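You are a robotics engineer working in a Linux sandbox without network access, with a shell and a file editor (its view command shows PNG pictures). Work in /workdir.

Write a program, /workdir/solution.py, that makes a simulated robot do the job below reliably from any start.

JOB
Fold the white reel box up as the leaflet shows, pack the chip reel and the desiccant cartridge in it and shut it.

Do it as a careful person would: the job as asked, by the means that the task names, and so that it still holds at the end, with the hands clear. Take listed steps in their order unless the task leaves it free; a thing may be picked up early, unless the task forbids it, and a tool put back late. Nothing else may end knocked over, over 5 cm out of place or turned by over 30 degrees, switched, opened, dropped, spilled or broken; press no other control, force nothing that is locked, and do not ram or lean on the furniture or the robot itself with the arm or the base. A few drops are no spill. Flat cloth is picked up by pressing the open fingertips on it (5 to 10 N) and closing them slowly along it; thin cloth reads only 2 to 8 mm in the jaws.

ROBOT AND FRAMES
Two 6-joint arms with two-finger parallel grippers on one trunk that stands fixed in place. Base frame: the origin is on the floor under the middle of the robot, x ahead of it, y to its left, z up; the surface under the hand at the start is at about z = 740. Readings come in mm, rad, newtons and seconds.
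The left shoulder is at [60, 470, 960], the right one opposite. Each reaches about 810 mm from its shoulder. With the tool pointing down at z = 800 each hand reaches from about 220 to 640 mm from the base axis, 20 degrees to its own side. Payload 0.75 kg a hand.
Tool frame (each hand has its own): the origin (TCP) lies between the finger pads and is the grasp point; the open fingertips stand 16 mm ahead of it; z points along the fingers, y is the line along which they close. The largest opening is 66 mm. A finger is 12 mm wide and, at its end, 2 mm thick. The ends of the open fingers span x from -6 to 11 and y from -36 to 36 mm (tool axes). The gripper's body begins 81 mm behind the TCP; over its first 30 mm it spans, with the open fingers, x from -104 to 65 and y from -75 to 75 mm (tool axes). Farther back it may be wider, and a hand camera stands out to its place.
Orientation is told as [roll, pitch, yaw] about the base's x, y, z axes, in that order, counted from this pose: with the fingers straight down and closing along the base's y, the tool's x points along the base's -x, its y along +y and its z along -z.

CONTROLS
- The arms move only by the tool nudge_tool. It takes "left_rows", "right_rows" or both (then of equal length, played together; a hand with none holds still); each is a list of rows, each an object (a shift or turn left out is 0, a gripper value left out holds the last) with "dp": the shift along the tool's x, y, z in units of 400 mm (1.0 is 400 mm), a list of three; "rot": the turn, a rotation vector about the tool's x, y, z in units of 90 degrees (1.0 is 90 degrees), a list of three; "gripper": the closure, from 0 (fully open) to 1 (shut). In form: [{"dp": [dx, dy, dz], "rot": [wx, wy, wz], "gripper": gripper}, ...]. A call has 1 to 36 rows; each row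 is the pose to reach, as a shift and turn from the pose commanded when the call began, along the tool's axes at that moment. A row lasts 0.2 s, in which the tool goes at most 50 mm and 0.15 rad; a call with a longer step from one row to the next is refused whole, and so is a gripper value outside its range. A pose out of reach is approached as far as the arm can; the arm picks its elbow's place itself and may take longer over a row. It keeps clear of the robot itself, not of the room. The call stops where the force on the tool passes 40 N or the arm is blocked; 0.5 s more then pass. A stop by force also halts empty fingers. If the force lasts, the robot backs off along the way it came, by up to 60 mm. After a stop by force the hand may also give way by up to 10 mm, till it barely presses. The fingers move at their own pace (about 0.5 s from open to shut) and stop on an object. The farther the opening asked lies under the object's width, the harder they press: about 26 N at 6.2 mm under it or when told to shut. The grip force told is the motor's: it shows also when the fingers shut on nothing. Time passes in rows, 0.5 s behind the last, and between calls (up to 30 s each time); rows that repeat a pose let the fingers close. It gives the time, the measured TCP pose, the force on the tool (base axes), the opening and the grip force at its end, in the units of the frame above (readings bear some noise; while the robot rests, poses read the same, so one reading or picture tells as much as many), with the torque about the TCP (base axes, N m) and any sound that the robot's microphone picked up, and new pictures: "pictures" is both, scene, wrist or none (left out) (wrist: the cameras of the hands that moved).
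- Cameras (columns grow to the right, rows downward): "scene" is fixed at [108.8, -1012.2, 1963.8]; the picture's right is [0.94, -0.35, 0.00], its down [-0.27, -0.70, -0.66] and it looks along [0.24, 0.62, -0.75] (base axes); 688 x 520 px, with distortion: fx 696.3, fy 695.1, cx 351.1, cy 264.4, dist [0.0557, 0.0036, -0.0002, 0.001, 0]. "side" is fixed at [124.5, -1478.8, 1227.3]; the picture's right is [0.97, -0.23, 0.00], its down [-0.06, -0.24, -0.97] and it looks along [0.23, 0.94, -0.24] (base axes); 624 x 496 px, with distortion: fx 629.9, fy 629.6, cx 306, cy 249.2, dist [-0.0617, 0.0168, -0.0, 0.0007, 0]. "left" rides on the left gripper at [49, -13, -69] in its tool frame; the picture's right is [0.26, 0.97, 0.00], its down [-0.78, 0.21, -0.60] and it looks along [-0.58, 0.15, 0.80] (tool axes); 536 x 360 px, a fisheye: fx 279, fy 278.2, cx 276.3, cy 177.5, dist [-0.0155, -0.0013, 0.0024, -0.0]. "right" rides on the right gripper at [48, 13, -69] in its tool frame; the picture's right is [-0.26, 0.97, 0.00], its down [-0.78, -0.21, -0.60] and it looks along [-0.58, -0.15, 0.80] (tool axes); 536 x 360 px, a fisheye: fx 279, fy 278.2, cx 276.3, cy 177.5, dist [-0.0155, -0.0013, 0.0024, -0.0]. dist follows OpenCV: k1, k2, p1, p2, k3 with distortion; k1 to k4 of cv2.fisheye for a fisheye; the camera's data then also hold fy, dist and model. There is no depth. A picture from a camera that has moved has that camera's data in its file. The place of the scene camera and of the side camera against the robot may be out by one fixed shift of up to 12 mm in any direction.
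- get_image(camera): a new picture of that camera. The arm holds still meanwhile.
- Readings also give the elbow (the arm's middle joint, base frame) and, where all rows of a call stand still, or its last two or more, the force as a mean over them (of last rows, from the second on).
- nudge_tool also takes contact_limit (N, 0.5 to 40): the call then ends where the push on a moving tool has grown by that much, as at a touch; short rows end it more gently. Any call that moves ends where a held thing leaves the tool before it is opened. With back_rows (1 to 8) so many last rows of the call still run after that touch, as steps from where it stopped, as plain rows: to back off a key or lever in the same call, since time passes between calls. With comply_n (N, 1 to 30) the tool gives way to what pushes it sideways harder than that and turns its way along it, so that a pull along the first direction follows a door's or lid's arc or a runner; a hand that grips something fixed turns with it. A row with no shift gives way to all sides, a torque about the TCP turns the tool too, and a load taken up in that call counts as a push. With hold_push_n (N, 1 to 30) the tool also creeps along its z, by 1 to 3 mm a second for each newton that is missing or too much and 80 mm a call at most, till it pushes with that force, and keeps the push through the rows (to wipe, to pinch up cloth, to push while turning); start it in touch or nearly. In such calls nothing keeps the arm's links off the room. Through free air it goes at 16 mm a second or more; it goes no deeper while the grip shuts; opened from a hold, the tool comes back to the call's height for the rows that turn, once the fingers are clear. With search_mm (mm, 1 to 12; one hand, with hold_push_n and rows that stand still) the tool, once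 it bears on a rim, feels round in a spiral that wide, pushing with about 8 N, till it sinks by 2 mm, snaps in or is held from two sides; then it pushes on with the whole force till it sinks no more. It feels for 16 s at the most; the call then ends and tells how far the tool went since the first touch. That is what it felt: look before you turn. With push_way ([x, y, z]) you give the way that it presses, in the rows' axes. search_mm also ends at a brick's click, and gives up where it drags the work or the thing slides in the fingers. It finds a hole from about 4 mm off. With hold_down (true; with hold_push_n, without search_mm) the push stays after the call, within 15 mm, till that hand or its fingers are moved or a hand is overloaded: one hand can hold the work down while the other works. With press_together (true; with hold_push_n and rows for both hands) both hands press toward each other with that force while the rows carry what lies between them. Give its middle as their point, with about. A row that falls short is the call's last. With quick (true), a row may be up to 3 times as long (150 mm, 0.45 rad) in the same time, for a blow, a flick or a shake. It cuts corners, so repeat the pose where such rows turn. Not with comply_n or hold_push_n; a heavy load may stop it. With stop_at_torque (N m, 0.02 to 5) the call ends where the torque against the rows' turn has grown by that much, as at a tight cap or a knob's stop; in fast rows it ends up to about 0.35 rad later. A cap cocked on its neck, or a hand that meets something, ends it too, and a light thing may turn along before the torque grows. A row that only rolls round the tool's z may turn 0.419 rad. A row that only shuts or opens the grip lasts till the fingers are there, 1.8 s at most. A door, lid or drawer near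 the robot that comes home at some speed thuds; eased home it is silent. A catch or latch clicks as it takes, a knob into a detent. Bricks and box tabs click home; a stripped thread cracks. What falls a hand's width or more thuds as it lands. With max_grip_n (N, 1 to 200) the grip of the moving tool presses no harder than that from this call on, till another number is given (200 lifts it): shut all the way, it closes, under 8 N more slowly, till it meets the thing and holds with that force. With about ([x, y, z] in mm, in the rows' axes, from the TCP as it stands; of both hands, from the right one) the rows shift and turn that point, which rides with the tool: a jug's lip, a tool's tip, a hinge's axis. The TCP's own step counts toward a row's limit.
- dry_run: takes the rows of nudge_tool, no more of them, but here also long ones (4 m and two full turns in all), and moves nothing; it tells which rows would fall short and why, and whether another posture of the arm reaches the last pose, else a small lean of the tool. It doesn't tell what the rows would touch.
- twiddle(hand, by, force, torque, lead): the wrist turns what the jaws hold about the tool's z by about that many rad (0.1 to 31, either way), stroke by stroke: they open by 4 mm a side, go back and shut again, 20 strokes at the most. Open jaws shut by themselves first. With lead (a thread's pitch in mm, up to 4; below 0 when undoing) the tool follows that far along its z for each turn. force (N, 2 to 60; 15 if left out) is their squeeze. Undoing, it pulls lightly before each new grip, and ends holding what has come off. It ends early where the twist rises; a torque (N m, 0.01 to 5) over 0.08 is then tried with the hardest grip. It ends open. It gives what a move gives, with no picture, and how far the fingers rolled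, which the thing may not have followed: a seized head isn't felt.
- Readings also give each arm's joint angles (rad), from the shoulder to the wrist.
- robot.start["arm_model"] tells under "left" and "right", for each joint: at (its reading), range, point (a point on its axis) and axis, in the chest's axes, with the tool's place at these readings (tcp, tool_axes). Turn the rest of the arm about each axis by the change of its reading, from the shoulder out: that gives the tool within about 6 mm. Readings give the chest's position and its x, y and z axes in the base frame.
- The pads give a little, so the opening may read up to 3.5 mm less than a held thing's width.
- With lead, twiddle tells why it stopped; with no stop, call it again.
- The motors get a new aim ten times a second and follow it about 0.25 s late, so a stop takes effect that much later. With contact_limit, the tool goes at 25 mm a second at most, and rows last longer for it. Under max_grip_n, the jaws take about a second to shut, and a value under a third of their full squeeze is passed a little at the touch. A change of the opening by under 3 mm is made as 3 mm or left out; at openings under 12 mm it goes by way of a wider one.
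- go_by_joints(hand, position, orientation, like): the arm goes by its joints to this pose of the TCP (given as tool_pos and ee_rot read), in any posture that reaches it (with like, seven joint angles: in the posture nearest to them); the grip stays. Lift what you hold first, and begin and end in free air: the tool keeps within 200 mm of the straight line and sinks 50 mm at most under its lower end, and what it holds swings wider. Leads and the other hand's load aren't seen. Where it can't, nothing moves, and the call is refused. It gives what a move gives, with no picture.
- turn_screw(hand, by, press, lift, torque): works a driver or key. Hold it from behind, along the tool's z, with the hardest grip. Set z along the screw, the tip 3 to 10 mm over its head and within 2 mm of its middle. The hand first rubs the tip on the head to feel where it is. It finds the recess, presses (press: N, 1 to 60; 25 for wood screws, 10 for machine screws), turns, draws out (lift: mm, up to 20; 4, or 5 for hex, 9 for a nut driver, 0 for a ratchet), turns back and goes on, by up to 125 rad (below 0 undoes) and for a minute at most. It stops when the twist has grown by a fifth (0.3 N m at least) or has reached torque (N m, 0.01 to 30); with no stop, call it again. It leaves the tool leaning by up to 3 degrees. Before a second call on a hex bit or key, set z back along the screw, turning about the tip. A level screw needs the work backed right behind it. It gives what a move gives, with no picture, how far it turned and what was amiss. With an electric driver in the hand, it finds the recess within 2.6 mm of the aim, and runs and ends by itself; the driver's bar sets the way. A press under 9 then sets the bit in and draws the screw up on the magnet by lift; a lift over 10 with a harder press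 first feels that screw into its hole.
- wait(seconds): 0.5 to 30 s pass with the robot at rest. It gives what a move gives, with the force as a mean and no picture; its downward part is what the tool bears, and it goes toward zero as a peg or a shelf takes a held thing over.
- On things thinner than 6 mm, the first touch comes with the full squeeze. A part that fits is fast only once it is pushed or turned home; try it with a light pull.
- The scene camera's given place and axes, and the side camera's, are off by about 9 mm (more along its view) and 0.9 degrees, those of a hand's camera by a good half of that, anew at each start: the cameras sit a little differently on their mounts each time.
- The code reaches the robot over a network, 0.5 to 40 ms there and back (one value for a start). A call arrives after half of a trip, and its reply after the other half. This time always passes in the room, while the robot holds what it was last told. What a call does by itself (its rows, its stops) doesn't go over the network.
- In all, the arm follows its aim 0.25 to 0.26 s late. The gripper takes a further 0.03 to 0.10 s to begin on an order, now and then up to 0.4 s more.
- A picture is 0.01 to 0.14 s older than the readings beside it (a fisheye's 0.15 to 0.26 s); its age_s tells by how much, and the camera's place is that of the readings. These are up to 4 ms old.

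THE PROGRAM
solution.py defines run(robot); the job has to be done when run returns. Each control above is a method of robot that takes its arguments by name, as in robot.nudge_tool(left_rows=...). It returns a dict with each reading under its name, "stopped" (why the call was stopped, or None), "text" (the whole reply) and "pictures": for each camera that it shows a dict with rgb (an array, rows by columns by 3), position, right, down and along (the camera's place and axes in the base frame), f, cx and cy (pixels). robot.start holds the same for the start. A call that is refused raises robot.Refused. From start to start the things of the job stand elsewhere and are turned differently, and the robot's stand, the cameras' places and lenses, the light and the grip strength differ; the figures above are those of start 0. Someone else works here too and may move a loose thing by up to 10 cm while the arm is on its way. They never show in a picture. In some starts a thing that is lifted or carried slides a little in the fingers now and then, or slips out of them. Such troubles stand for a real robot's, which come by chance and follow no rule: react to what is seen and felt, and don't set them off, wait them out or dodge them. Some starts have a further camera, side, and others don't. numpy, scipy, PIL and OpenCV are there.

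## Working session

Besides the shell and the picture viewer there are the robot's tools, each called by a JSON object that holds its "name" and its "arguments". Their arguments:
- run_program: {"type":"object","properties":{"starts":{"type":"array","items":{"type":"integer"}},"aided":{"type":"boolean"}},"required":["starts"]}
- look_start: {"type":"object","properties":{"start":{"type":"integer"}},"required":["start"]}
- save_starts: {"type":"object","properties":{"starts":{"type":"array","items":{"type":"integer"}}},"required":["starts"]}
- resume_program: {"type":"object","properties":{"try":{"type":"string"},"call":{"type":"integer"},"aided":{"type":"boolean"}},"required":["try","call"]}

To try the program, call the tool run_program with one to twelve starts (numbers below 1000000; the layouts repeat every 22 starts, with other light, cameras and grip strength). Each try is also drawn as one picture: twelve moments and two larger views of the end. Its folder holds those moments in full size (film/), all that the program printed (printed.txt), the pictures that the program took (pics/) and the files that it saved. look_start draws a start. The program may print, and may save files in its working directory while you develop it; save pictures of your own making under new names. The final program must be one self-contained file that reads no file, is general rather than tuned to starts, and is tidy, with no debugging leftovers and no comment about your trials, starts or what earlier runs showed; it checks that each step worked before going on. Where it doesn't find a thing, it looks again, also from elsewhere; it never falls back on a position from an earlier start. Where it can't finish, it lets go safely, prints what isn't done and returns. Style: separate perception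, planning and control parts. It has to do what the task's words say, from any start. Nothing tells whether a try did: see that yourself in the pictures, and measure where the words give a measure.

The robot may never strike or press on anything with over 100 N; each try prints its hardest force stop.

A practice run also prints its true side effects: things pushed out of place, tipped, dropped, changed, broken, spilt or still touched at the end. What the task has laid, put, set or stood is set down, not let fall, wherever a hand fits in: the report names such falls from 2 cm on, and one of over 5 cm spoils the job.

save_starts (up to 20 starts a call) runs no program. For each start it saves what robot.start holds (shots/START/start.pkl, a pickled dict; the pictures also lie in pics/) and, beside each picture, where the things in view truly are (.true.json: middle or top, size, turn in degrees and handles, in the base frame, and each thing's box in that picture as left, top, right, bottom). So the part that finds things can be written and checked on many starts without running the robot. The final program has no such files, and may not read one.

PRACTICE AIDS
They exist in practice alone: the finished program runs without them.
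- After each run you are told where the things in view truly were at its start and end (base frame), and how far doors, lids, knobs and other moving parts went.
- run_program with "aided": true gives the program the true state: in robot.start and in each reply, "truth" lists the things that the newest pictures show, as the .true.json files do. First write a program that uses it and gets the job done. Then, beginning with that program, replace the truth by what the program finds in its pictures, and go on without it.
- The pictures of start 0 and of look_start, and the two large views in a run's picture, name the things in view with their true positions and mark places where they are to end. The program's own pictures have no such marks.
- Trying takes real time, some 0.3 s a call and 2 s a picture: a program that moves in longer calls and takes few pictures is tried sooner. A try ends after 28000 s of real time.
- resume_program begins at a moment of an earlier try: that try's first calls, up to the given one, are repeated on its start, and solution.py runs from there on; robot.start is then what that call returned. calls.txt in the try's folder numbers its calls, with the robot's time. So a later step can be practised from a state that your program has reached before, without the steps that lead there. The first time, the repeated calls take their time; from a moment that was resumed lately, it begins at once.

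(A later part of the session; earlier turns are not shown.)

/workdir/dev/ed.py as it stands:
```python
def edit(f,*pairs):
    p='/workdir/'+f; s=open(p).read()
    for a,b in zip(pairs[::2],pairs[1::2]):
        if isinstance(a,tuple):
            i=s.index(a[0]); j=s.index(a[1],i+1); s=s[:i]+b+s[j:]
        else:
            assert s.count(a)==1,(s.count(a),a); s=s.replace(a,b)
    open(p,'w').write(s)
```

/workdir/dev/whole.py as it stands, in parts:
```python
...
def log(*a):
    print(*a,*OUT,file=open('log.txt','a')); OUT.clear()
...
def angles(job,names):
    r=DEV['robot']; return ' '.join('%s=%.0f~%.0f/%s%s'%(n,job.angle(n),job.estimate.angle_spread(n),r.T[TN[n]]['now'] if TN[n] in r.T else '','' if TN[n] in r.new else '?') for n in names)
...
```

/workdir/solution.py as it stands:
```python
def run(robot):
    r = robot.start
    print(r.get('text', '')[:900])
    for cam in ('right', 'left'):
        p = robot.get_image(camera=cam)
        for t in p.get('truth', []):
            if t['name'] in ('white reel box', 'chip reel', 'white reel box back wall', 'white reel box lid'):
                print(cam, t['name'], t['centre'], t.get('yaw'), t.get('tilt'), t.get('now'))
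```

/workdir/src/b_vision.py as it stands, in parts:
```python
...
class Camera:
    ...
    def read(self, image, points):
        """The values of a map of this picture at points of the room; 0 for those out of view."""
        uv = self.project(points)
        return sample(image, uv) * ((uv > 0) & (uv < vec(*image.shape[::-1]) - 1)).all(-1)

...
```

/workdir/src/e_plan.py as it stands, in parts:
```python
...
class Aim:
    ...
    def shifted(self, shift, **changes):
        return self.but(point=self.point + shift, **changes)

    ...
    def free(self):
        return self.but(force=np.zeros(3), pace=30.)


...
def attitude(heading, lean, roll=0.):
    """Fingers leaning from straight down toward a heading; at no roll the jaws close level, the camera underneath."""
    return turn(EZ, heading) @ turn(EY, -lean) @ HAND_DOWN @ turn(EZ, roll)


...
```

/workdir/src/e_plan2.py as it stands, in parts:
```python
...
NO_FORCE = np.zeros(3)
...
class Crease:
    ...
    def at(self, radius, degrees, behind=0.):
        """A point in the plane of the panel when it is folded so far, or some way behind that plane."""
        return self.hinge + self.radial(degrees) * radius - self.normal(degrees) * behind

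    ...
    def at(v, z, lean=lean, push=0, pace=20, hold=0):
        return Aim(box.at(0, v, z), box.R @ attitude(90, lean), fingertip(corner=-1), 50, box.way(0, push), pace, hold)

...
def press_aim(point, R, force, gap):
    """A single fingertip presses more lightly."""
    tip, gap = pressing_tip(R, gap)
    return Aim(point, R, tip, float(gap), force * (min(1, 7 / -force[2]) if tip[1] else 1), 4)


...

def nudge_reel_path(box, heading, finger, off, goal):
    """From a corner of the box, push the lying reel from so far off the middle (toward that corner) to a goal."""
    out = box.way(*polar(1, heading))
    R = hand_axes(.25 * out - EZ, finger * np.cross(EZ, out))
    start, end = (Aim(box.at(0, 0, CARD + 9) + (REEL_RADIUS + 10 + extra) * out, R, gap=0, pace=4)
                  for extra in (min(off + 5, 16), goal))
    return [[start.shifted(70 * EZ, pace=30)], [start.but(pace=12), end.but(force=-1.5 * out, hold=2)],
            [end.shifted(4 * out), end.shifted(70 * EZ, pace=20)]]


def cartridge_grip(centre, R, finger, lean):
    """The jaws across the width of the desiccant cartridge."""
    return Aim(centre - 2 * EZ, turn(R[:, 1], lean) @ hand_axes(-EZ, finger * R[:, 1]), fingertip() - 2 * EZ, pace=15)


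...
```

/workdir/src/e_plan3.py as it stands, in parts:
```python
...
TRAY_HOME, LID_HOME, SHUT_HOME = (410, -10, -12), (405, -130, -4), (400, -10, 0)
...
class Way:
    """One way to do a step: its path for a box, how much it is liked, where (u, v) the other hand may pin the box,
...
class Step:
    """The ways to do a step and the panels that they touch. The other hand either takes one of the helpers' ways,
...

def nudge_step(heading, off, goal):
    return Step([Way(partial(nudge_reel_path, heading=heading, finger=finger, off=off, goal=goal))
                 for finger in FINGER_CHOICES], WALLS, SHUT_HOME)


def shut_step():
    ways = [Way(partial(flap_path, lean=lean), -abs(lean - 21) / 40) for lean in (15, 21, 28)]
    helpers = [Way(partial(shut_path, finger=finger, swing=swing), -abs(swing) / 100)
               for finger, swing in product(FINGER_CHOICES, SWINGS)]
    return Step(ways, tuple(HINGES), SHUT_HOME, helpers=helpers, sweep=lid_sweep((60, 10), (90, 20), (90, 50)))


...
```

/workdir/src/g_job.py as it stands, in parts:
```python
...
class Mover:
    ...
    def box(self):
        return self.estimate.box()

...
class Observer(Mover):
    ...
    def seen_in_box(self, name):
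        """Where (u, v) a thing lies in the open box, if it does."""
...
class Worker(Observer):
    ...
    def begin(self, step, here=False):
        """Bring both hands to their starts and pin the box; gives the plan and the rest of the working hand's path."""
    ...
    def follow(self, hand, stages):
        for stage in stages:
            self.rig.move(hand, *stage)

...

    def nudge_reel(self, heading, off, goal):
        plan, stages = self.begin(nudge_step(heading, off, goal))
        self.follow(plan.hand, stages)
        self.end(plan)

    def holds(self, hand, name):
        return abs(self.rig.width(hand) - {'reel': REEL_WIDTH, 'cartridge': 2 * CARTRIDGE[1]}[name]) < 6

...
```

{"name": "resume_program", "arguments": {"try": "130_start76", "call": 709, "aided": true}}

```text
start 76: the program ran to its end; ended at 1753 s after 2 calls; force stops 0; side effects: none; picture: runs/133_start76/film.png
truly, at the start (base frame, mm): white reel box middle [459.0, -57.0, 741.0], turned 27.0 degrees; chip reel middle [416.0, -447.0, 835.0], turned -31.0 degrees; white reel box inside top [459.0, -56.0, 743.0], turned 27.0 degrees; desiccant cartridge middle [516.0, 396.0, 748.0], turned -98.0 degrees; white reel box lid middle [339.0, 183.0, 741.0], turned to 0.0 degrees (shut 90.0, open 0.0); white reel box back wall middle [398.0, 65.0, 741.0], turned to -0.0 degrees (shut 90.0, open 0.0); white reel box right lid wing middle [447.0, 241.0, 741.0], turned to 0.0 degrees (shut 90.0, open 0.0); white reel box left front ear middle [403.0, -239.0, 741.0], turned to 0.0 degrees (shut 90.0, open 0.0); white reel box right back ear middle [516.0, 124.0, 741.0], turned to 0.0 degrees (shut 90.0, open 0.0); white reel box left side middle [341.0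, -117.0, 741.0], turned to 0.0 degrees (shut 90.0, open 0.0); white reel box left lid wing middle [228.0, 132.0, 741.0], turned to 0.0 degrees (shut 90.0, open 0.0); white reel box left back ear middle [280.0, 6.0, 741.0], turned to 0.0 degrees (shut 90.0, open 0.0); white reel box lid flap middle [282.0, 298.0, 741.0], turned to 0.0 degrees (shut 90.0, open 0.0); white reel box front wall middle [521.0, -180.0, 741.0], turned to -0.0 degrees (shut 90.0, open 0.0); white reel box wall top middle [534.0, -206.0, 741.0], turned to -0.0 degrees (shut 90.0, open 0.0); white reel box inner wall middle [546.0, -231.0, 741.0], turned to 0.0 degrees (shut 90.0, open 0.0)
truly, at the end (base frame, mm): white reel box middle [378.0, -168.0, 741.0], turned -11.0 degrees; chip reel middle [368.0, -137.0, 754.0], turned -48.0 degrees; white reel box inside top [379.0, -167.0, 743.0], turned -11.0 degrees; desiccant cartridge middle [571.0, 545.0, 748.0], turned -180.0 degrees; white reel box wall top middle [358.0, -275.0, 793.0], turned to 87.5 degrees (shut 90.0, open 0.0); white reel box right side middle [483.0, -189.0, 767.0], turned to 89.2 degrees (shut 90.0, open 0.0); white reel box inner wall middle [358.0, -271.0, 768.0], turned to 91.7 degrees (shut 90.0, open 0.0); white reel box front wall middle [357.0, -278.0, 767.0], turned to 89.4 degrees (shut 90.0, open 0.0); white reel box right back ear middle [476.0, -75.0, 767.0], turned to 86.3 degrees (shut 90.0, open 0.0); reel holder middle [414.0, -446.0, 761.0], turned -121.0 degrees; white reel box left side middle [274.0, -148.0, 767.0], turned to 89.2 degrees (shut 90.0, open 0.0); white reel box back wall middle [404.0, -37.0, 754.0], turned to 29.6 degrees (shut 90.0, open 0.0); white reel box left back ear middle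 [323.0, -44.0, 767.0], turned to 84.4 degrees (shut 90.0, open 0.0); white reel box lid flap middle [440.0, 149.0, 917.0], turned to 59.2 degrees (shut 90.0, open 0.0); white reel box right lid wing middle [521.0, 40.0, 850.0], turned to 96.2 degrees (shut 90.0, open 0.0); white reel box lid middle [425.0, 68.0, 831.0], turned to 7.6 degrees (shut 90.0, open 0.0)
truly, parts that move: white reel box lid turns from 90 (shut) to 0 (open) degrees: 0 at the start, 0 to 8.5 on the way, 7.6 at the end; white reel box back wall turns from 90 (shut) to 0 (open) degrees: -0 at the start, -0 to 36 on the way, 29.6 at the end; white reel box right lid wing turns from 90 (shut) to 0 (open) degrees: 0 at the start, 0 to 96.3 on the way, 96.2 at the end; white reel box left front ear turns from 90 (shut) to 0 (open) degrees: 0 at the start, 0 to 0 on the way, 0 at the end; white reel box right back ear turns from 90 (shut) to 0 (open) degrees: 0 at the start, 0 to 86.3 on the way, 86.3 at the end; white reel box left side turns from 90 (shut) to 0 (open) degrees: 0 at the start, 0 to 91 on the way, 89.2 at the end; white reel box left lid wing turns from 90 (shut) to 0 (open) degrees: 0 at the start, 0 to 95.3 on the way, 95.2 at the end; white reel box left back ear turns from 90 (shut) to 0 (open) degrees: 0 at the start, 0 to 87.6 on the way, 84.4 at the end
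clock: 1752.7
left_tool_pos: [384.5, 376.9, 1077.1]
left_ee_rot: [-0.099, -0.441, -1.171]
left_ft_force: [6.8, -0.5, 0.1]
left_moment: [-0.11, -0.2, 0.13]
left_gripper_width: 65.9
left_gripper_force: 0.0
left_joint angles: [0.024, -0.164, 0.0, 1.765, 0.445, 1.461, -1.203]
left_elbow: [70.1, 470.1, 1266.1]
right_tool_pos: [444.8, -261.6, 837.1]
right_ee_rot: [0.035, -0.201, -1.045]
right_ft_force: [0.0, -0.9, -5.7]
right_moment: [0.08, -0.21, 0.06]
right_gripper_width: 0.0
right_gripper_force: 24.9
right_joint angles: [0.588, 0.452, 0.0, 1.724, -0.248, 0.955, 1.77]
right_elbow: [214.0, -368.0, 1204.1]
right joints allow a turn about the tool's z of: [1.222, -4.712]
chest position: [0.2, -0.1, 960.1]
chest axes: [[1.0, 0.0, 0.0], [0.0, 1.0, 0.0], [0.0, 0.0, 1.0]]
right white reel box [378.0, -168.0, 741.0] -11.0 0 None
right chip reel [368.0, -137.0, 754.0] -48.0 1 None
right white reel box back wall [404.0, -37.0, 754.0] None None 29.6
right white reel box lid [425.0, 68.0, 831.0] None None 7.6
left white reel box [378.0, -168.0, 741.0] -11.0 0 None
left chip reel [368.0, -137.0, 754.0] -48.0 1 None
left white reel box back wall [404.0, -37.0, 754.0] None None 29.6
left white reel box lid [425.0, 68.0, 831.0] None None 7.6
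```

```bash
cd /workdir && sed -n '70,200p' dev/whole.py; cat dev/do.py dev/free.py; cat > /tmp/e2.py <<'EOF'
exec(open('/workdir/dev/ed.py').read())
edit('src/e_plan2.py', ('def nudge_reel_path', 'def cartridge_grip'),
'''def slide_reel_path(box, heading, lean, place, goal):
    """Rest both fingertips on the front half of the lying reel, and slide it from one place (u, v) to another."""
    start, end = (press_aim(box.at(u, v - 35, CARD + REEL_WIDTH), box.R @ attitude(heading, lean), -6 * EZ, OPEN)
                  for u, v in (place, goal))
    return [[start.free().shifted(70 * EZ)], [start.free().shifted(6 * EZ, pace=15), start.but(hold=1)], [end.but(hold=2)],
            [end.but(force=NO_FORCE), end.free().shifted(8 * EZ, pace=4), end.free().shifted(70 * EZ)]]


''')
edit('src/e_plan3.py', ('def nudge_step', 'def shut_step'),
'''def slide_reel_step(place, goal):
    ways = [Way(partial(slide_reel_path, heading=heading, lean=lean, place=place, goal=goal), -lean / 100)
            for heading, lean in product(range(0, 360, 30), (6, 16))]
    return Step(ways, (), SHUT_HOME)


''')
edit('src/g_job.py', ('    def nudge_reel', '    def holds'),
'''    def slide_reel(self, place, goal):
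        plan, stages = self.begin(slide_reel_step(place, goal))
        self.follow(plan.hand, stages)
        self.end(plan)

''')
edit('dev/whole.py','nudge_reel','slide_reel')
EOF
python3 /tmp/e2.py; cat > dev/t5.py <<'EOF'
def trial(r,job):
    DEV['job']=job
    place=job.seen_in_box('reel')
    for goal in ((0,4),(10,-5),(0,4),(-3,28),(0,4),(0,4)):
        job.slide_reel(place,vec(*goal)); log('goal',goal); place=job.seen_in_box('reel'); log(angles(job,['back','lid']))
EOF
dev/mk "free whole t5" 129_start44 575
```

```text
def steps_of(job):
    return list(job.steps().values())
def trial(robot,job):
    job=DEV['job']=job or Job(robot); t=time.process_time()
    try:
        for DEV['step'],step in list(enumerate(steps_of(job)))[DEV.get('step',0):globals().get('LAST',99)]: step()
    finally: log('END #%d t%.0f cpu%.0f'%(robot.n,job.rig.reading['clock'],time.process_time()-t),angles(job,HINGES)); print('step',DEV['step'])
DO='''
job.inspect()
for i in range(1):
    g=vec(392,-85,.035); job.drag(job.planner.drag(job.box,g)[1],g)
for g in (vec(392,15,.3),vec(356,215,.3),vec(338,90,.54),vec(400,60,0)):
    e,p=job.planner.drag(job.box,g); print(round(e,2))
    if e>-.1: job.drag(p,g)
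'''
SYNC=False
call 575
UNUSED ['slide_reel']
```

{"name": "resume_program", "arguments": {"try": "129_start44", "call": 575, "aided": true}}

```text
start 44: the program ran to its end; ended at 1595 s after 70 calls; force stops 0; side effects: none; picture: runs/134_start44/film.png
truly, at the start (base frame, mm): white reel box middle [437.0, -51.0, 741.0], turned 13.0 degrees; chip reel middle [527.0, -387.0, 835.0], turned 13.0 degrees; white reel box inside top [436.0, -50.0, 743.0], turned 13.0 degrees; desiccant cartridge middle [558.0, 379.0, 748.0], turned 62.0 degrees; white reel box back wall middle [406.0, 82.0, 741.0], turned to -0.0 degrees (shut 90.0, open 0.0); white reel box left back ear middle [277.0, 52.0, 741.0], turned to 0.0 degrees (shut 90.0, open 0.0); white reel box lid middle [376.0, 211.0, 741.0], turned to 0.0 degrees (shut 90.0, open 0.0); white reel box left lid wing middle [256.0, 187.0, 741.0], turned to 0.0 degrees (shut 90.0, open 0.0); white reel box left side middle [308.0, -81.0, 741.0], turned to 0.0 degrees (shut 90.0, open 0.0); white reel box left front ear middle [339.0, -215.0, 741.0], turned to 0.0 degrees (shut 90.0, open 0.0); white reel box right back ear middle [535.0, 112.0, 741.0], turned to 0.0 degrees (shut 90.0, open 0.0); white reel box front wall middle [468.0, -185.0, 741.0], turned to -0.0 degrees (shut 90.0, open 0.0); white reel box right lid wing middle [494.0, 242.0, 741.0], turned to 0.0 degrees (shut 90.0, open 0.0); white reel box wall top middle [474.0, -213.0, 741.0], turned to -0.0 degrees (shut 90.0, open 0.0); white reel box inner wall middle [481.0, -241.0, 741.0], turned to 0.0 degrees (shut 90.0, open 0.0); white reel box lid flap middle [347.0, 335.0, 741.0], turned to 0.0 degrees (shut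 90.0, open 0.0)
truly, at the end (base frame, mm): white reel box middle [386.0, -188.0, 741.0], turned -11.0 degrees; chip reel middle [392.0, -176.0, 752.0], turned -53.0 degrees; white reel box inside top [386.0, -187.0, 743.0], turned -11.0 degrees; desiccant cartridge middle [581.0, 538.0, 748.0], turned 0.0 degrees; white reel box wall top middle [366.0, -295.0, 793.0], turned to 86.9 degrees (shut 90.0, open 0.0); white reel box lid flap middle [440.0, 106.0, 941.0], turned to 60.5 degrees (shut 90.0, open 0.0); white reel box front wall middle [365.0, -298.0, 767.0], turned to 89.5 degrees (shut 90.0, open 0.0); white reel box inner wall middle [366.0, -291.0, 768.0], turned to 92.2 degrees (shut 90.0, open 0.0); white reel box left front ear middle [290.0, -281.0, 767.0], turned to 89.6 degrees (shut 90.0, open 0.0); reel holder middle [526.0, -388.0, 761.0], turned -77.0 degrees; white reel box right side middle [490.0, -208.0, 767.0], turned to 90.8 degrees (shut 90.0, open 0.0); white reel box left side middle [281.0, -169.0, 767.0], turned to 90.8 degrees (shut 90.0, open 0.0); white reel box left lid wing middle [327.0, 44.0, 863.0], turned to 94.7 degrees (shut 90.0, open 0.0); white reel box lid middle [428.0, 37.0, 846.0], turned to 8.5 degrees (shut 90.0, open 0.0); white reel box right back ear middle [482.0, -95.0, 767.0], turned to 87.7 degrees (shut 90.0, open 0.0); white reel box right lid wing middle [523.0, 7.0, 863.0], turned to 96.6 degrees (shut 90.0, open 0.0)
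truly, parts that move: white reel box back wall turns from 90 (shut) to 0 (open) degrees: -0 at the start, -3.2 to 40.4 on the way, 36 at the end; white reel box left back ear turns from 90 (shut) to 0 (open) degrees: 0 at the start, -63.9 to 147.6 on the way, 87.5 at the end; white reel box lid turns from 90 (shut) to 0 (open) degrees: 0 at the start, -5.9 to 23.7 on the way, 8.5 at the end; white reel box left lid wing turns from 90 (shut) to 0 (open) degrees: 0 at the start, -0.1 to 158.3 on the way, 94.7 at the end; white reel box left side turns from 90 (shut) to 0 (open) degrees: 0 at the start, 0 to 156.3 on the way, 90.8 at the end; white reel box left front ear turns from 90 (shut) to 0 (open) degrees: 0 at the start, -63.9 to 149.2 on the way, 89.6 at the end; white reel box right back ear turns from 90 (shut) to 0 (open) degrees: 0 at the start, -60.6 to 148.2 on the way, 87.7 at the end; white reel box front wall turns from 90 (shut) to 0 (open) degrees: -0 at the start, -0 to 90.6 on the way, 89.5 at the end
```

```bash
cd /workdir && cut -c1-170 runs/134_start44/log.txt
```

```text
   =>  E(0,3,0.2)[386 -188 y-11 ] r0:0.91
   => in box [-14.9   6.7] [-15.   7.  12.] fit(-13,9,0 q0.49)
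#579 t1444 slide_reel  r1:0.78 {1.00 r h150l6 E(0,3,0.1)}
goal (0, 4)
   =>  E(-0,3,0.0)[386 -188 y-11 ] r2:0.88
   => in box [-6.   9.4] [-7. 10. 12.] fit(-4,10,0 q0.45)
back=37~2/36.1? lid=7~2/8.5
#590 t1467 slide_reel  r3:0.92 {1.00 r h270l6 E(0,3,0.1)}
goal (10, -5)
   =>  E(0,3,0.1)[386 -188 y-11 ] r4:0.89
   => in box [3.4 2.7] [ 2.  4. 12.] fit(4,2,0 q0.42)
back=37~2/36.0? lid=7~2/8.5
#601 t1497 slide_reel  r5:0.85 {1.00 r h270l6 E(0,3,0.1)}
goal (0, 4)
   =>  E(-0,3,0.1)[386 -188 y-11 ] r6:0.91
   => in box [3.3 2.9] [ 2.  4. 12.] fit(4,2,-0 q0.44)
back=37~2/36.0? lid=7~2/8.5
#612 t1526 slide_reel  r7:0.80 {1.00 r h120l6 E(0,3,0.1)}
goal (-3, 28)
   =>  E(0,3,0.0)[386 -188 y-11 ] r8:0.89
   => in box [ 6.6 17.6] [ 6. 17. 12.] fit(10,16,-0 q0.44)
back=38~2/36.0? lid=6~2/8.5
#623 t1549 slide_reel  r9:0.81 {1.00 r h150l6 E(-0,3,0.1)}
goal (0, 4)
   =>  E(-0,3,0.0)[386 -188 y-11 ] r10:0.92
   => in box [ 5.9 14.5] [ 5. 15. 12.] fit(8,13,0 q0.44)
back=38~2/36.0? lid=7~2/8.5
#634 t1572 slide_reel  r11:0.82 {1.00 r h150l6 E(-0,3,0.0)}
goal (0, 4)
   =>  E(-0,3,0.0)[386 -188 y-11 ] r12:0.89
   => in box [ 4.7 11.8] [ 4. 13. 12.] fit(7,11,0 q0.43)
back=38~2/36.0? lid=7~2/8.5
```

```bash
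cd /workdir && ls && md5sum solution.py solution_130.py && diff -r src src_bak_130 | head -200
```

```text
__pycache__
dev
pics
runs
shots
solution.py
solution_130.py
src
src_bak_129
src_bak_130
start0
v
459c8def01bc6ab992665dbdcf0b99dd  solution.py
20b1d3b311a960b9a2246e4886f34353  solution_130.py
diff -r src/e_plan2.py src_bak_130/e_plan2.py
360,365c360,367
< def slide_reel_path(box, heading, lean, place, goal):
<     """Rest both fingertips on the front half of the lying reel, and slide it from one place (u, v) to another."""
<     start, end = (press_aim(box.at(u, v - 35, CARD + REEL_WIDTH), box.R @ attitude(heading, lean), -6 * EZ, OPEN)
<                   for u, v in (place, goal))
<     return [[start.free().shifted(70 * EZ)], [start.free().shifted(6 * EZ, pace=15), start.but(hold=1)], [end.but(hold=2)],
<             [end.but(force=NO_FORCE), end.free().shifted(8 * EZ, pace=4), end.free().shifted(70 * EZ)]]
---
> def nudge_reel_path(box, heading, finger, off, goal):
>     """From a corner of the box, push the lying reel from so far off the middle (toward that corner) to a goal."""
>     out = box.way(*polar(1, heading))
>     R = hand_axes(.25 * out - EZ, finger * np.cross(EZ, out))
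>     start, end = (Aim(box.at(0, 0, CARD + 9) + (REEL_RADIUS + 10 + extra) * out, R, gap=0, pace=4)
>                   for extra in (min(off + 5, 16), goal))
>     return [[start.shifted(70 * EZ, pace=30)], [start.but(pace=12), end.but(force=-1.5 * out, hold=2)],
>             [end.shifted(4 * out), end.shifted(70 * EZ, pace=20)]]
diff -r src/e_plan3.py src_bak_130/e_plan3.py
139,142c139,141
< def slide_reel_step(place, goal):
<     ways = [Way(partial(slide_reel_path, heading=heading, lean=lean, place=place, goal=goal), -lean / 100)
<             for heading, lean in product(range(0, 360, 30), (6, 16))]
<     return Step(ways, (), SHUT_HOME)
---
> def nudge_step(heading, off, goal):
>     return Step([Way(partial(nudge_reel_path, heading=heading, finger=finger, off=off, goal=goal))
>                  for finger in FINGER_CHOICES], WALLS, SHUT_HOME)
diff -r src/g_job.py src_bak_130/g_job.py
375,376c375,376
<     def slide_reel(self, place, goal):
<         plan, stages = self.begin(slide_reel_step(place, goal))
---
>     def nudge_reel(self, heading, off, goal):
>         plan, stages = self.begin(nudge_step(heading, off, goal))
```

```bash
cd /workdir && cat src/g_job.py
```

```text
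# ======================================================================================================
# Control: getting about, and looking
# ======================================================================================================

class Mover:
    """Both hands, and moves that keep clear of all that is known to be on the table."""

    def __init__(self, robot):
        self.estimate = Estimate()
        self.rig, self.planner = Rig(robot, self.estimate), Planner(self.estimate)

    @property
    def box(self):
        return self.estimate.box()

    @property
    def things(self):
        return self.planner.things

    def angle(self, name):
        return self.box.angles[name]

    def room(self, hand, load=None):
        return self.planner.room(hand, self.box).beside(self.rig.balls(other(hand)), load)

    def go(self, hand, aim, load=None):
        """Take a clear way through the air."""
        room = self.room(hand, load)
        goal, margin = room.kinematics.joints(aim.tcp, aim.R)
        if margin < -.03:
            raise Unreachable(f'the {hand} hand cannot reach')
        self.rig.travel(hand, room.way(self.rig.arms[hand].q, goal, max(aim.gap, self.rig.aim(hand).gap)), aim)

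    def withdraw(self, *hands):
        for hand in hands or HANDS:
            if np.linalg.norm(self.rig.aim(hand).tcp - rest_aim(hand).tcp) > 5:
                self.go(hand, rest_aim(hand))

    def lift_off(self, *hands, height=35.):
        for hand in hands:
            self.rig.let_up(hand)
        self.rig.move_both({hand: [self.rig.aim(hand).free().shifted(height * EZ)] for hand in hands})

    def let_go(self):
        """Bring the hands clear from wherever a step was broken off."""
        low = {hand: self.rig.actual(hand).free().but(gap=min(self.rig.width(hand) + 25, OPEN), hold=2)
               for hand in HANDS if self.rig.actual(hand).point[2] < TABLE + 220}
        while low:
            ways = [(hand, [aim.shifted(length * unit(EZ - back * aim.R[:, 2]), pace=10) for length in (25, 60)])
                    for hand, aim in low.items() for back in (1, 0, 9)]
            hand, way = max(ways, key=lambda way: self.room(way[0]).ease(way[1]))
            self.rig.let_up(hand)
            with suppress(Failure):
                self.rig.move(hand, low.pop(hand), *way)
        for hand in 2 * HANDS:
            with suppress(Failure):
                self.withdraw(hand)


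class Observer(Mover):
    """Keeps the estimate of the box and the sites of the things up to date."""

    def views(self, shots):
        return [(self.estimate.camera(shot)[0], shot.tones) for shot in shots]

    def shot_from(self, hand, aim):
        self.go(hand, aim)
        return self.rig.shot(hand)

    def survey(self, shift=0.):
        """Pictures of the whole table."""
        shots = []
        for hand in HANDS:
            shots += [self.shot_from(hand, aim.shifted(shift * EX)) for aim in survey_aims(hand)]
            self.withdraw(hand)
        return shots + [self.rig.shot('scene')]

    def find_box(self, nearby):
        """Look for the box, first near its last place if it has one; gives the pictures."""
        for shift in (0, 50, -40):
            shots = self.survey(shift)
            if locate_box(self.estimate, shots, self.views(shots), nearby and shift >= 0):
                return shots
        raise Failure('the box was not found')

    def find_things(self, names, shots):
        for name in names:
            for shift in (50, -40, None):
                site, shown = find_thing(self.views(shots), name, self.planner.blocks(PARTS[name]) + panel_blocks(self.box))
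                if shown.sum() > .6:
                    self.things[name] = site
                    break
                if shift is None:
                    raise Failure(f'the {name} was not found')
                shots = shots + self.survey(shift)

    def get_bearings(self):
        """Find everything, and learn the arms' errors from close looks at the blank."""
        for hand in HANDS:
            self.rig.synchronise(hand, 20)
            self.rig.shot(hand)
        self.withdraw()
        shots = self.find_box(nearby=False)
        self.find_things(('leaflet', 'reel'), shots)
        for hand in HANDS:
            for aim in self.planner.close_looks(self.box, hand):
                self.estimate.update(self.shot_from(hand, aim))
            self.withdraw(hand)
        self.find_things(('leaflet', 'reel', 'cartridge'), shots)
        self.planner.edge = find_table_edge(self.views(shots))
        return self.views(shots)

    def glance(self, hand):
        """Update the estimate from where a hand is; tells whether the box was seen."""
        return self.estimate.update(self.rig.shot(hand)) is not None

    def look_at(self, *names):
        """Measure the place of the box and the angles of some panels near what is expected; gives the pictures."""
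        shots, seen = [], False
        for hand, aim in self.planner.viewpoints(self.estimate.shapes(self.box)[0], ('base', *names)[-1]):
            with suppress(Unreachable):
                shots.append(self.shot_from(hand, aim))
                seen = self.estimate.update(shots[-1], .6, 50) or seen
            self.withdraw(hand)
            if seen and all(self.estimate.angle_spread(name) < 2.5 for name in names):
                break
        return shots if seen else self.find_box(nearby=True)

    def inspect(self, *names):
        """Measure the box after it has been handled. A panel that is not where it was expected is sought at all angles."""
        self.estimate.loosen_place(3, .02)
        for name, angle in self.box.angles.items():
            self.estimate.loosen_angle(name, 1.5 if abs(angle) > 4 else .5)
        shots = self.look_at(*names)
        for name in names:
            for guess in (45, 100, 0, None):
                if not self.estimate.in_doubt(name):
                    break
                if guess is None:
                    raise Failure(f'{name} cannot be seen')
                self.estimate.expect_angle(name, guess, 30)
                shots = self.look_at(name)
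        return shots

    def seen_in_box(self, name):
        """Where (u, v) a thing lies in the open box, if it does."""
        for _ in range(2):
            site = find_packed(self.views(self.inspect()), name, self.box)
            if site is not None:
                return self.box.local(vec(*site[:2], TABLE))[:2]
        return None


# ======================================================================================================
# Control: skills
# ======================================================================================================

def front_shapes(*shapes):
    return [{'front': (front, 3), 'top': (top, 3), 'inner': (inner, 3)} for front, top, inner in shapes]


def lid_shapes(*shapes):
    return [{'back': (back, 3), 'lid': (lid, 3)} for back, lid in shapes]


# What to expect of the hinges after some skills: angle and spread.
CURLED = front_shapes((9, 0, 0), (15, 5, 2), (25, 8, 2), (36, 12, 2), (47, 29, 2), (49, 42, 2))
BENT_OVER = front_shapes((49, 42, 2), (50, 50, 25), (51, 53, 62), (42, 55, 50), (52, 42, 76))
TUCKED = {'front': (89.5, 1), 'top': (85, 1.5), 'inner': (94, 1.5), 'front ear+': (89.6, .5),
          'front ear-': (89.6, .5), 'side+': (89.7, 1), 'side-': (89.7, 1)}
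RAISED = lid_shapes((35, 9), (26, 6), (44, 12), (35, 20), (35, 30), (18, 30), (1, 28), (2, 0))
AJAR = {'back': (90.3, .7), 'lid': (75, 3), 'back ear+': (90, .5), 'back ear-': (90, .5)}
SHUT = {'back': (87.7, 1), 'lid': (94, 1.5), 'flap': (86, 1)}
SPRUNG = [shape | {'flap': (60, 10)}
          for shape in lid_shapes((50, 50), (42, 44), (38, 30), (38, 18), (35, 9), (60, 53), (72, 56), (84, 66), (86, 77))]


class Worker(Observer):
    """Each skill brings the box to where it can be done, does it, and tells the estimate what to expect."""

    def prepare(self, step):
        """Slide the box to where a step can be done, and plan it."""
        plan = self.planner.plan(self.box, step)
        for tried in range(5):
            route = self.planner.route_for(self.box, step) if plan.ease < Planner.FAIR - .07 * tried else []
            if not route:
                break
            self.slide_box(route[0])
            plan = self.planner.plan(self.box, step)
        return plan

    def approach(self, starts):
        """Bring the hands to their starts; tells whether the box is still where it was when they were planned."""
        def unmoved(planned=self.box.site):
            return np.linalg.norm((self.box.site - planned) * vec(1, 1, 200)) < 8

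        for inspected in (False, True):
            for hand, aim in starts.items():
                self.go(hand, aim)
            if (self.glance(hand) or inspected) and unmoved():
                return True
            self.withdraw(*reversed(starts))
            self.inspect()
            if not unmoved():
                break
        return False

    def begin(self, step, here=False):
        """Bring both hands to their starts and pin the box; gives the plan and the rest of the working hand's path."""
        for _ in range(4):
            plan = self.planner.plan(self.box, step) if here else self.prepare(step)
            if plan.ease < Planner.LEAST:
                raise Unreachable('the hands cannot reach the box')
            helper = other(plan.hand)
            starts = {helper: plan.helper(self.box)[0][0]} if plan.helper else {}
            if self.approach(starts | {plan.hand: plan.way.path(self.box)[0][0].but(gap=OPEN)}):
                break
        else:
            raise Failure('the box does not keep still')
        if plan.way.pins:
            _, touch, (press,) = plan.helper(self.box)
            self.rig.move(helper, *touch)
            self.rig.push(helper, press.force, -EZ)
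            self.estimate.loosen_place(2, .012)
            self.glance(plan.hand)
        (start,), *stages = plan.way.path(self.box)
        if start.gap < OPEN:
            self.rig.move(plan.hand, start.but(hold=1))
        return plan, stages

    def end(self, plan):
        if plan.way.pins:
            self.lift_off(other(plan.hand))
        self.withdraw(plan.hand, other(plan.hand))

    def follow(self, hand, stages):
        for stage in stages:
            self.rig.move(hand, *stage)

    def check_grip(self, hand):
        if self.rig.width(hand) < 1:
            raise Failure('the wall is not between the fingers')

    def slide_box(self, site):
        """Move the box toward a site: by an upright wall as far as one hold allows, or else by shoves."""
        walls = tuple(name for name in WALLS if self.angle(name) > 72)
        for share in (1, .7, .45, .25):
            goal = self.box.site + share * (site - self.box.site)
            if walls and self.planner.plan(self.box, carry_step(walls, goal)).ease > .1:
                return self.carry(walls, goal)
        for plan, goal in islice(iter(lambda: self.planner.shove(self.box, site), None), 6):
            self.shove(plan, goal)

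    def carry(self, walls, site):
        plan, (grip, *stages) = self.begin(carry_step(walls, site), here=True)
        self.rig.move(plan.hand, *grip)
        self.check_grip(plan.hand)
        self.estimate.expect_place(*site, 5, .04)
        self.estimate.loosen_angle(plan.way['name'], 2.5)
        self.follow(plan.hand, stages)
        self.end(plan)
        self.inspect()

    def shove(self, plan, site):
        """The mat holds the fingertip back, so each stroke is aimed further by what the last one lagged."""
        hand, lead, ((above,), down, strokes) = plan.hand, np.zeros(3), plan.way.path(self.box)
        if not self.approach({hand: above}):
            return
        self.rig.move(hand, *down)
        self.estimate.expect_place(*site, 10, .05)
        with suppress(Stopped):
            for aim in strokes + strokes[-1:]:
                self.rig.move(hand, aim.shifted(lead), hold_push_n=3)
                lead += .7 * np.clip(aim.point - self.rig.actual(hand).point, -20, 20) * vec(1, 1, 0)
        self.rig.move(hand, self.rig.actual(hand).free().shifted(35 * EZ, pace=12))
        self.withdraw()
        self.inspect()

    def meet_edge(self, hand, edge):
        """Slide a fingertip along the table until it bears on an edge; gives how far that is from the plan."""
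        way, table = unit(edge.force), self.rig.actual(hand).point[2]
        last, extra = self.rig.actual(hand).point, 0.
        for _ in range(6):
            self.rig.push(hand, edge.force + extra * way - (3 - extra / 2) * EZ, way)
            point = self.rig.actual(hand).point
            beyond, moved, last = (point - edge.point) @ way, (point - last) @ way, point
            if beyond > 6 or point[2] > table + 2.2:
                raise Failure('the fingertip went over the edge')
            if beyond > 2.8 or moved < .8 and (beyond > -2 or extra > 3):
                break
            extra += 2 * (moved < .8)
        return way * beyond + EZ * (point - edge.point)[2]

    def roll(self, name):
        plan, (approach, (edge,), *strokes) = self.begin(roll_step(name))
        self.rig.move(plan.hand, *approach)
        shift = self.meet_edge(plan.hand, edge)
        self.estimate.expect_angle(name, 8, 5)
        self.follow(plan.hand, ([aim.shifted(shift) for aim in stroke] for stroke in strokes))
        self.end(plan)

    def tilt(self, name):
        plan, (grip, up, down) = self.begin(tilt_step(name))
        self.estimate.loosen_angle(plan.way['name'], 3.5)
        self.estimate.expect_angle(name, 9, 5)
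        for stage in (grip, up):
            self.rig.move(plan.hand, *stage)
            self.check_grip(plan.hand)
        self.rig.move(plan.hand, *down)
        self.end(plan)

    def fold(self, name, final, dwell=0):
        plan, (approach, *strokes, leave) = self.begin(fold_step(name, final))
        hand, crease = plan.hand, Crease.of(self.box, name, plan.way['along'])
        self.estimate.expect_angle(name, max(final - 58, self.angle(name)), 10)
        for ear in (ear for ear in HINGES if PANELS[ear][0] == name and final > 110):
            self.estimate.expect_angle(ear, self.angle(ear) - 15, 10)
        self.rig.move(hand, *approach, *strokes[0])
        with suppress(Stopped):
            for stroke in strokes[1:] + 3 * (final > 110) * [[strokes[-1][-1].but(hold=1)]]:
                if crease.angle(self.rig.actual(hand).point, 2) < final - 2:
                    self.rig.insist(hand, .75)
                    self.rig.move(hand, *stroke)
            if dwell:
                self.rig.wait(dwell)
        self.rig.let_up(hand)
        self.rig.move(hand, *leave)
        self.end(plan)

    def turn_ear(self, name, final):
        plan, (*strokes, leave) = self.begin(ear_step(name, final))
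        self.estimate.expect_angle(name, 84, 10)
        self.estimate.loosen_angle(PANELS[name][0], 3)
        self.follow(plan.hand, strokes)
        self.rig.wait(8)
        self.rig.move(plan.hand, *leave)
        self.end(plan)

    def curl(self):
        plan, stages = self.begin(front_step(curl_path, -2))
        self.estimate.outcomes = CURLED
        self.follow(plan.hand, stages)
        self.end(plan)

    def tuck(self):
        again = self.angle('inner') > 35
        plan, (over, down, press, regrip, leave) = self.begin(front_step(partial(tuck_path, again=again), 3))
        self.estimate.outcomes = BENT_OVER[2:] if again else CURLED[-2:]
        self.rig.move(plan.hand, *over)
        self.estimate.outcomes = TUCKED, *BENT_OVER
        self.rig.move(plan.hand, *down)
        self.estimate.loosen_place(5, .05)
        for stage in (press, regrip + press, regrip + press):
            if self.rig.clicks < 2:
                self.rig.move(plan.hand, *stage)
                self.rig.relax(plan.hand)
        self.rig.move(plan.hand, *leave)
        self.end(plan)

    def seat_tabs(self):
        plan, stages = self.begin(seat_step())
        self.estimate.outcomes = TUCKED, *BENT_OVER[2:]
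        self.follow(plan.hand, stages)
        self.end(plan)

    def raise_lid(self):
        plan, (*stages, leave) = self.begin(raise_step(flat=self.angle('back') + self.angle('lid') < 8))
        self.estimate.loosen_angle('flap', 5)
        self.estimate.outcomes = RAISED
        self.follow(plan.hand, stages)
        self.rig.wait(10)
        self.rig.move(plan.hand, *leave)
        self.end(plan)

    def slide_reel(self, place, goal):
        plan, stages = self.begin(slide_reel_step(place, goal))
        self.follow(plan.hand, stages)
        self.end(plan)

    def holds(self, hand, name):
        return abs(self.rig.width(hand) - {'reel': REEL_WIDTH, 'cartridge': 2 * CARTRIDGE[1]}[name]) < 6

    def take(self, name):
        """Pick a thing up from the table; gives the hand that holds it, and the path that would put it back."""
        for tried in range(6):
            if name not in self.things:
                self.find_things([name], self.survey())
            plan = self.planner.take(self.box, name)
            if plan.ease < Planner.LEAST:
                raise Unreachable(f'the {name} is out of reach')
            views = self.views([self.shot_from(plan.hand, plan.way.path(self.things[name])[0][0])])
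            site, shown = fit_site(views, SHAPES[name], self.things[name], vec(6, 6, .1))
            if shown[0] > {'reel': .28, 'cartridge': .6}[name] * (1 - tried / 12):
                (above,), grip, lift = plan.way.path(site)
                self.follow(plan.hand, (grip, lift))
                if self.holds(plan.hand, name):
                    del self.things[name]
                    self.things.update({'holder': site} if name == 'reel' else {})
                    return plan.hand, [[*lift[::-1], grip[1]], [grip[0].but(hold=3), above]]
            self.let_go()
            del self.things[name]
        raise Failure(f'the {name} could not be picked up')

    def transfer(self, name, path_for):
        """Take a thing and lay it down along the path for the hand that has it."""
        hand, back = self.take(name)
        try:
            (above,), *stages = path_for(hand)
            self.go(hand, above, name)
        except Unreachable:
            self.follow(hand, back)
            raise
        if not self.holds(hand, name):
            raise Failure(f'the {name} slipped out of the fingers')
        self.follow(hand, stages)
        self.withdraw()

    def lay_in(self, name):
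        def path_for(hand):
            plan = self.planner.plan(self.box, lay_step(name, hand))
            if plan.ease < Planner.LEAST:
                raise Unreachable(f'the {hand} hand cannot reach into the box')
            return plan.way.path(self.box)

        if name not in self.things:
            self.find_things([name], self.survey())
        self.prepare(lay_step(name, self.planner.take(self.box, name).hand))
        self.transfer(name, path_for)

    def check_lid(self, hand, most):
        if -self.rig.lag(hand)[2] > most:
            raise Failure('the lid does not go down')

    def tuck_flap(self, plan, downs):
        """With the lid held ajar, get the flap behind the front wall, so that the lid sinks under the hand on it."""
        front, rear = plan.hand, other(plan.hand)
        self.estimate.loosen_place(2, .015)
        self.estimate.outcomes = AJAR,
        self.glance(front)
        self.estimate.outcomes = SHUT, *SPRUNG
        *_, sweep, rub, release, _, _ = plan.way.path(self.box)
        self.rig.move(front, *sweep)
        for down in downs:
            self.rig.move_both({front: rub, rear: [down]})
            if self.rig.lag(rear)[2] > -5.5:
                break
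        self.rig.move(front, *release)
        self.check_lid(rear, 6.5)

    def close_lid(self):
        plan, (block, clear, *_) = self.begin(shut_step())
        front, rear = plan.hand, other(plan.hand)
        behind, *over, downs, off = plan.helper(self.box)
        self.rig.move(front, *block)
        self.estimate.outcomes = SPRUNG
        try:
            for stage in over:
                self.rig.move(rear, *stage)
                self.check_lid(rear, 8)
            self.rig.move(front, *clear)
            self.tuck_flap(plan, downs)
        except Failure:
            self.rig.move(rear, self.rig.actual(rear).free(), over[0][-2].free(), *behind)
            raise
        *_, press, leave = plan.way.path(self.box)
        self.rig.move(front, *press)
        self.rig.move(rear, *off)
        self.rig.wait(15)
        self.rig.move(front, *leave)
        self.estimate.outcomes = SHUT, SPRUNG[-2]
        self.end(plan)
        self.estimate.outcomes = SHUT, *SPRUNG


# ======================================================================================================
# The job
# ======================================================================================================

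class Job(Worker):
    """The steps in the leaflet's order; each is measured, and repeated if it has not worked."""

    def attempt(self, what, skill):
        """Try a skill; if it is broken off, bring the hands clear."""
        try:
            skill()
            self.planner.setbacks = 0
        except Failure as trouble:
            print(f'{what}: {trouble}')
            self.planner.setbacks += 1
            self.let_go()
            self.estimate.loosen_place(8, .05)

    def achieve(self, what, done, skill, panels, tries=5):
        for _ in range(tries):
            if not done():
                self.attempt(what, skill)
                self.inspect(*panels)
        if not done():
            raise Failure(f'{what} did not work')

    def stand_up(self, name, least, final, dwell):
        """Bend a panel a little so that a fingertip fits under it, then fold it over so far that it springs back upright."""
        finals = [final]

        def skill():
            if self.angle(name) < 5:
                return self.tilt(name) if max(map(self.angle, WALLS)) > 72 else self.roll(name)
            if self.angle(name) > least - 25:
                finals.append(min(finals[-1] + max(least - self.angle(name), 1), 165))
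            self.fold(name, finals[-1], dwell)

        self.achieve(f'folding {name}', lambda: self.angle(name) >= least, skill, [name], 10)

    def clear_space(self, views):
        """Put the cartridge aside if it lies where the blank needs to turn."""
        site = self.planner.parking(self.box, lambda points: bare_mat(views, points))
        if site is not None:
            self.attempt('putting the cartridge aside',
                         lambda: self.transfer('cartridge', partial(self.planner.set_down, self.box, site)))
            self.find_things(['cartridge'], self.survey())

    def fold_sides(self):
        for name in self.planner.order_of_sides(self.box):
            self.stand_up(name, 88, 151, 18)

    def fold_ears(self, names=EARS, least=83.5):
        for name in names:
            finals = iter((147, 151, 153, 155, 155))
            self.achieve(f'folding {name}', lambda: self.angle(name) >= least,
                         lambda: self.turn_ear(name, next(finals)), [name])

    def fold_front(self):
        """Roll the front in over the ears, and press it till both tabs have clicked into their slots."""
        panels = ['front', 'top', 'inner']

        def stands():
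            return self.angle('front') > 84 and self.angle('top') + self.angle('inner') > 165

        def skill():
            if self.angle('front') < 5:
                return self.tilt('front')
            if self.angle('front') < 35:
                return self.curl()
            if not stands():
                self.rig.clicks = 0
                for side in WALLS[:2]:
                    if self.angle(side) < 88:
                        self.fold(side, 97)
            self.attempt('tucking the inner wall in', self.tuck)
            self.inspect(*panels)
            if stands():
                self.seat_tabs()

        self.achieve('rolling the front wall in', lambda: stands() and self.rig.clicks >= 2, skill, panels, 8)

    def fold_lid(self):
        for name, least, final, dwell in (('wing+', 90, 152, 12), ('wing-', 90, 152, 12), ('flap', 52, 124, 0)):
            self.stand_up(name, least, final, dwell)

    def fold_back(self):
        """An ear that has sprung out would keep the back wall down."""
        def skill():
            for ear in EARS[:2]:
                self.estimate.loosen_angle(ear, 7)
                self.inspect(ear)
            self.fold_ears(EARS[:2], 82.5)
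            self.raise_lid()

        self.achieve('raising the back wall', lambda: self.angle('back') > 20, skill, ['back', 'lid'], 4)

    def pack(self, name):
        """Lay a thing in the box; gives where (u, v) it lies."""
        for _ in range(3):
            self.attempt(f'packing the {name}', lambda: self.lay_in(name))
            place = self.seen_in_box(name)
            if place is not None:
                return place
        raise Failure(f'the {name} does not lie in the box')

    def pack_reel(self):
        """Lay the reel in, and centre it between the places where the wings will come down."""
        place, goal = self.pack('reel'), vec(.37 * (max(self.angle('wing-'), 90) - max(self.angle('wing+'), 90)), 4)
        for tolerance in (5.5, 6.2, 6.9, 7.5):
            if place is not None and abs(place - goal).max() > tolerance:
                heading = max((45, 135, 225, 315), key=lambda heading: (place - goal) @ polar(1, heading))
                self.attempt('centring the reel',
                             lambda: self.nudge_reel(heading, place @ polar(1, heading), goal @ polar(1, heading)))
                place = self.seen_in_box('reel')

    def shut(self):
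        self.achieve('shutting the lid', lambda: self.angle('back') + self.angle('lid') > 178.5, self.close_lid, ['lid'])

    def steps(self):
        return {'find the things': lambda: self.clear_space(self.get_bearings()),
                'fold the sides up': self.fold_sides,
                'fold the ears in': self.fold_ears,
                'roll the front wall in': self.fold_front,
                'fold the wings and the flap': self.fold_lid,
                'raise the back wall': self.fold_back,
                'pack the reel': self.pack_reel,
                'pack the cartridge': lambda: self.pack('cartridge'),
                'shut the box': self.shut}


def run(robot):
    job = Job(robot)
    for done, step in enumerate(job.steps().values()):
        try:
            step()
        except (Failure, robot.Refused) as trouble:
            print(f'Stopped, since {trouble}. Not done: {", ".join(list(job.steps())[done:])}.')
            with suppress(Failure, robot.Refused):
                job.let_go()
            return
    print('The box is folded, packed and shut.')
```

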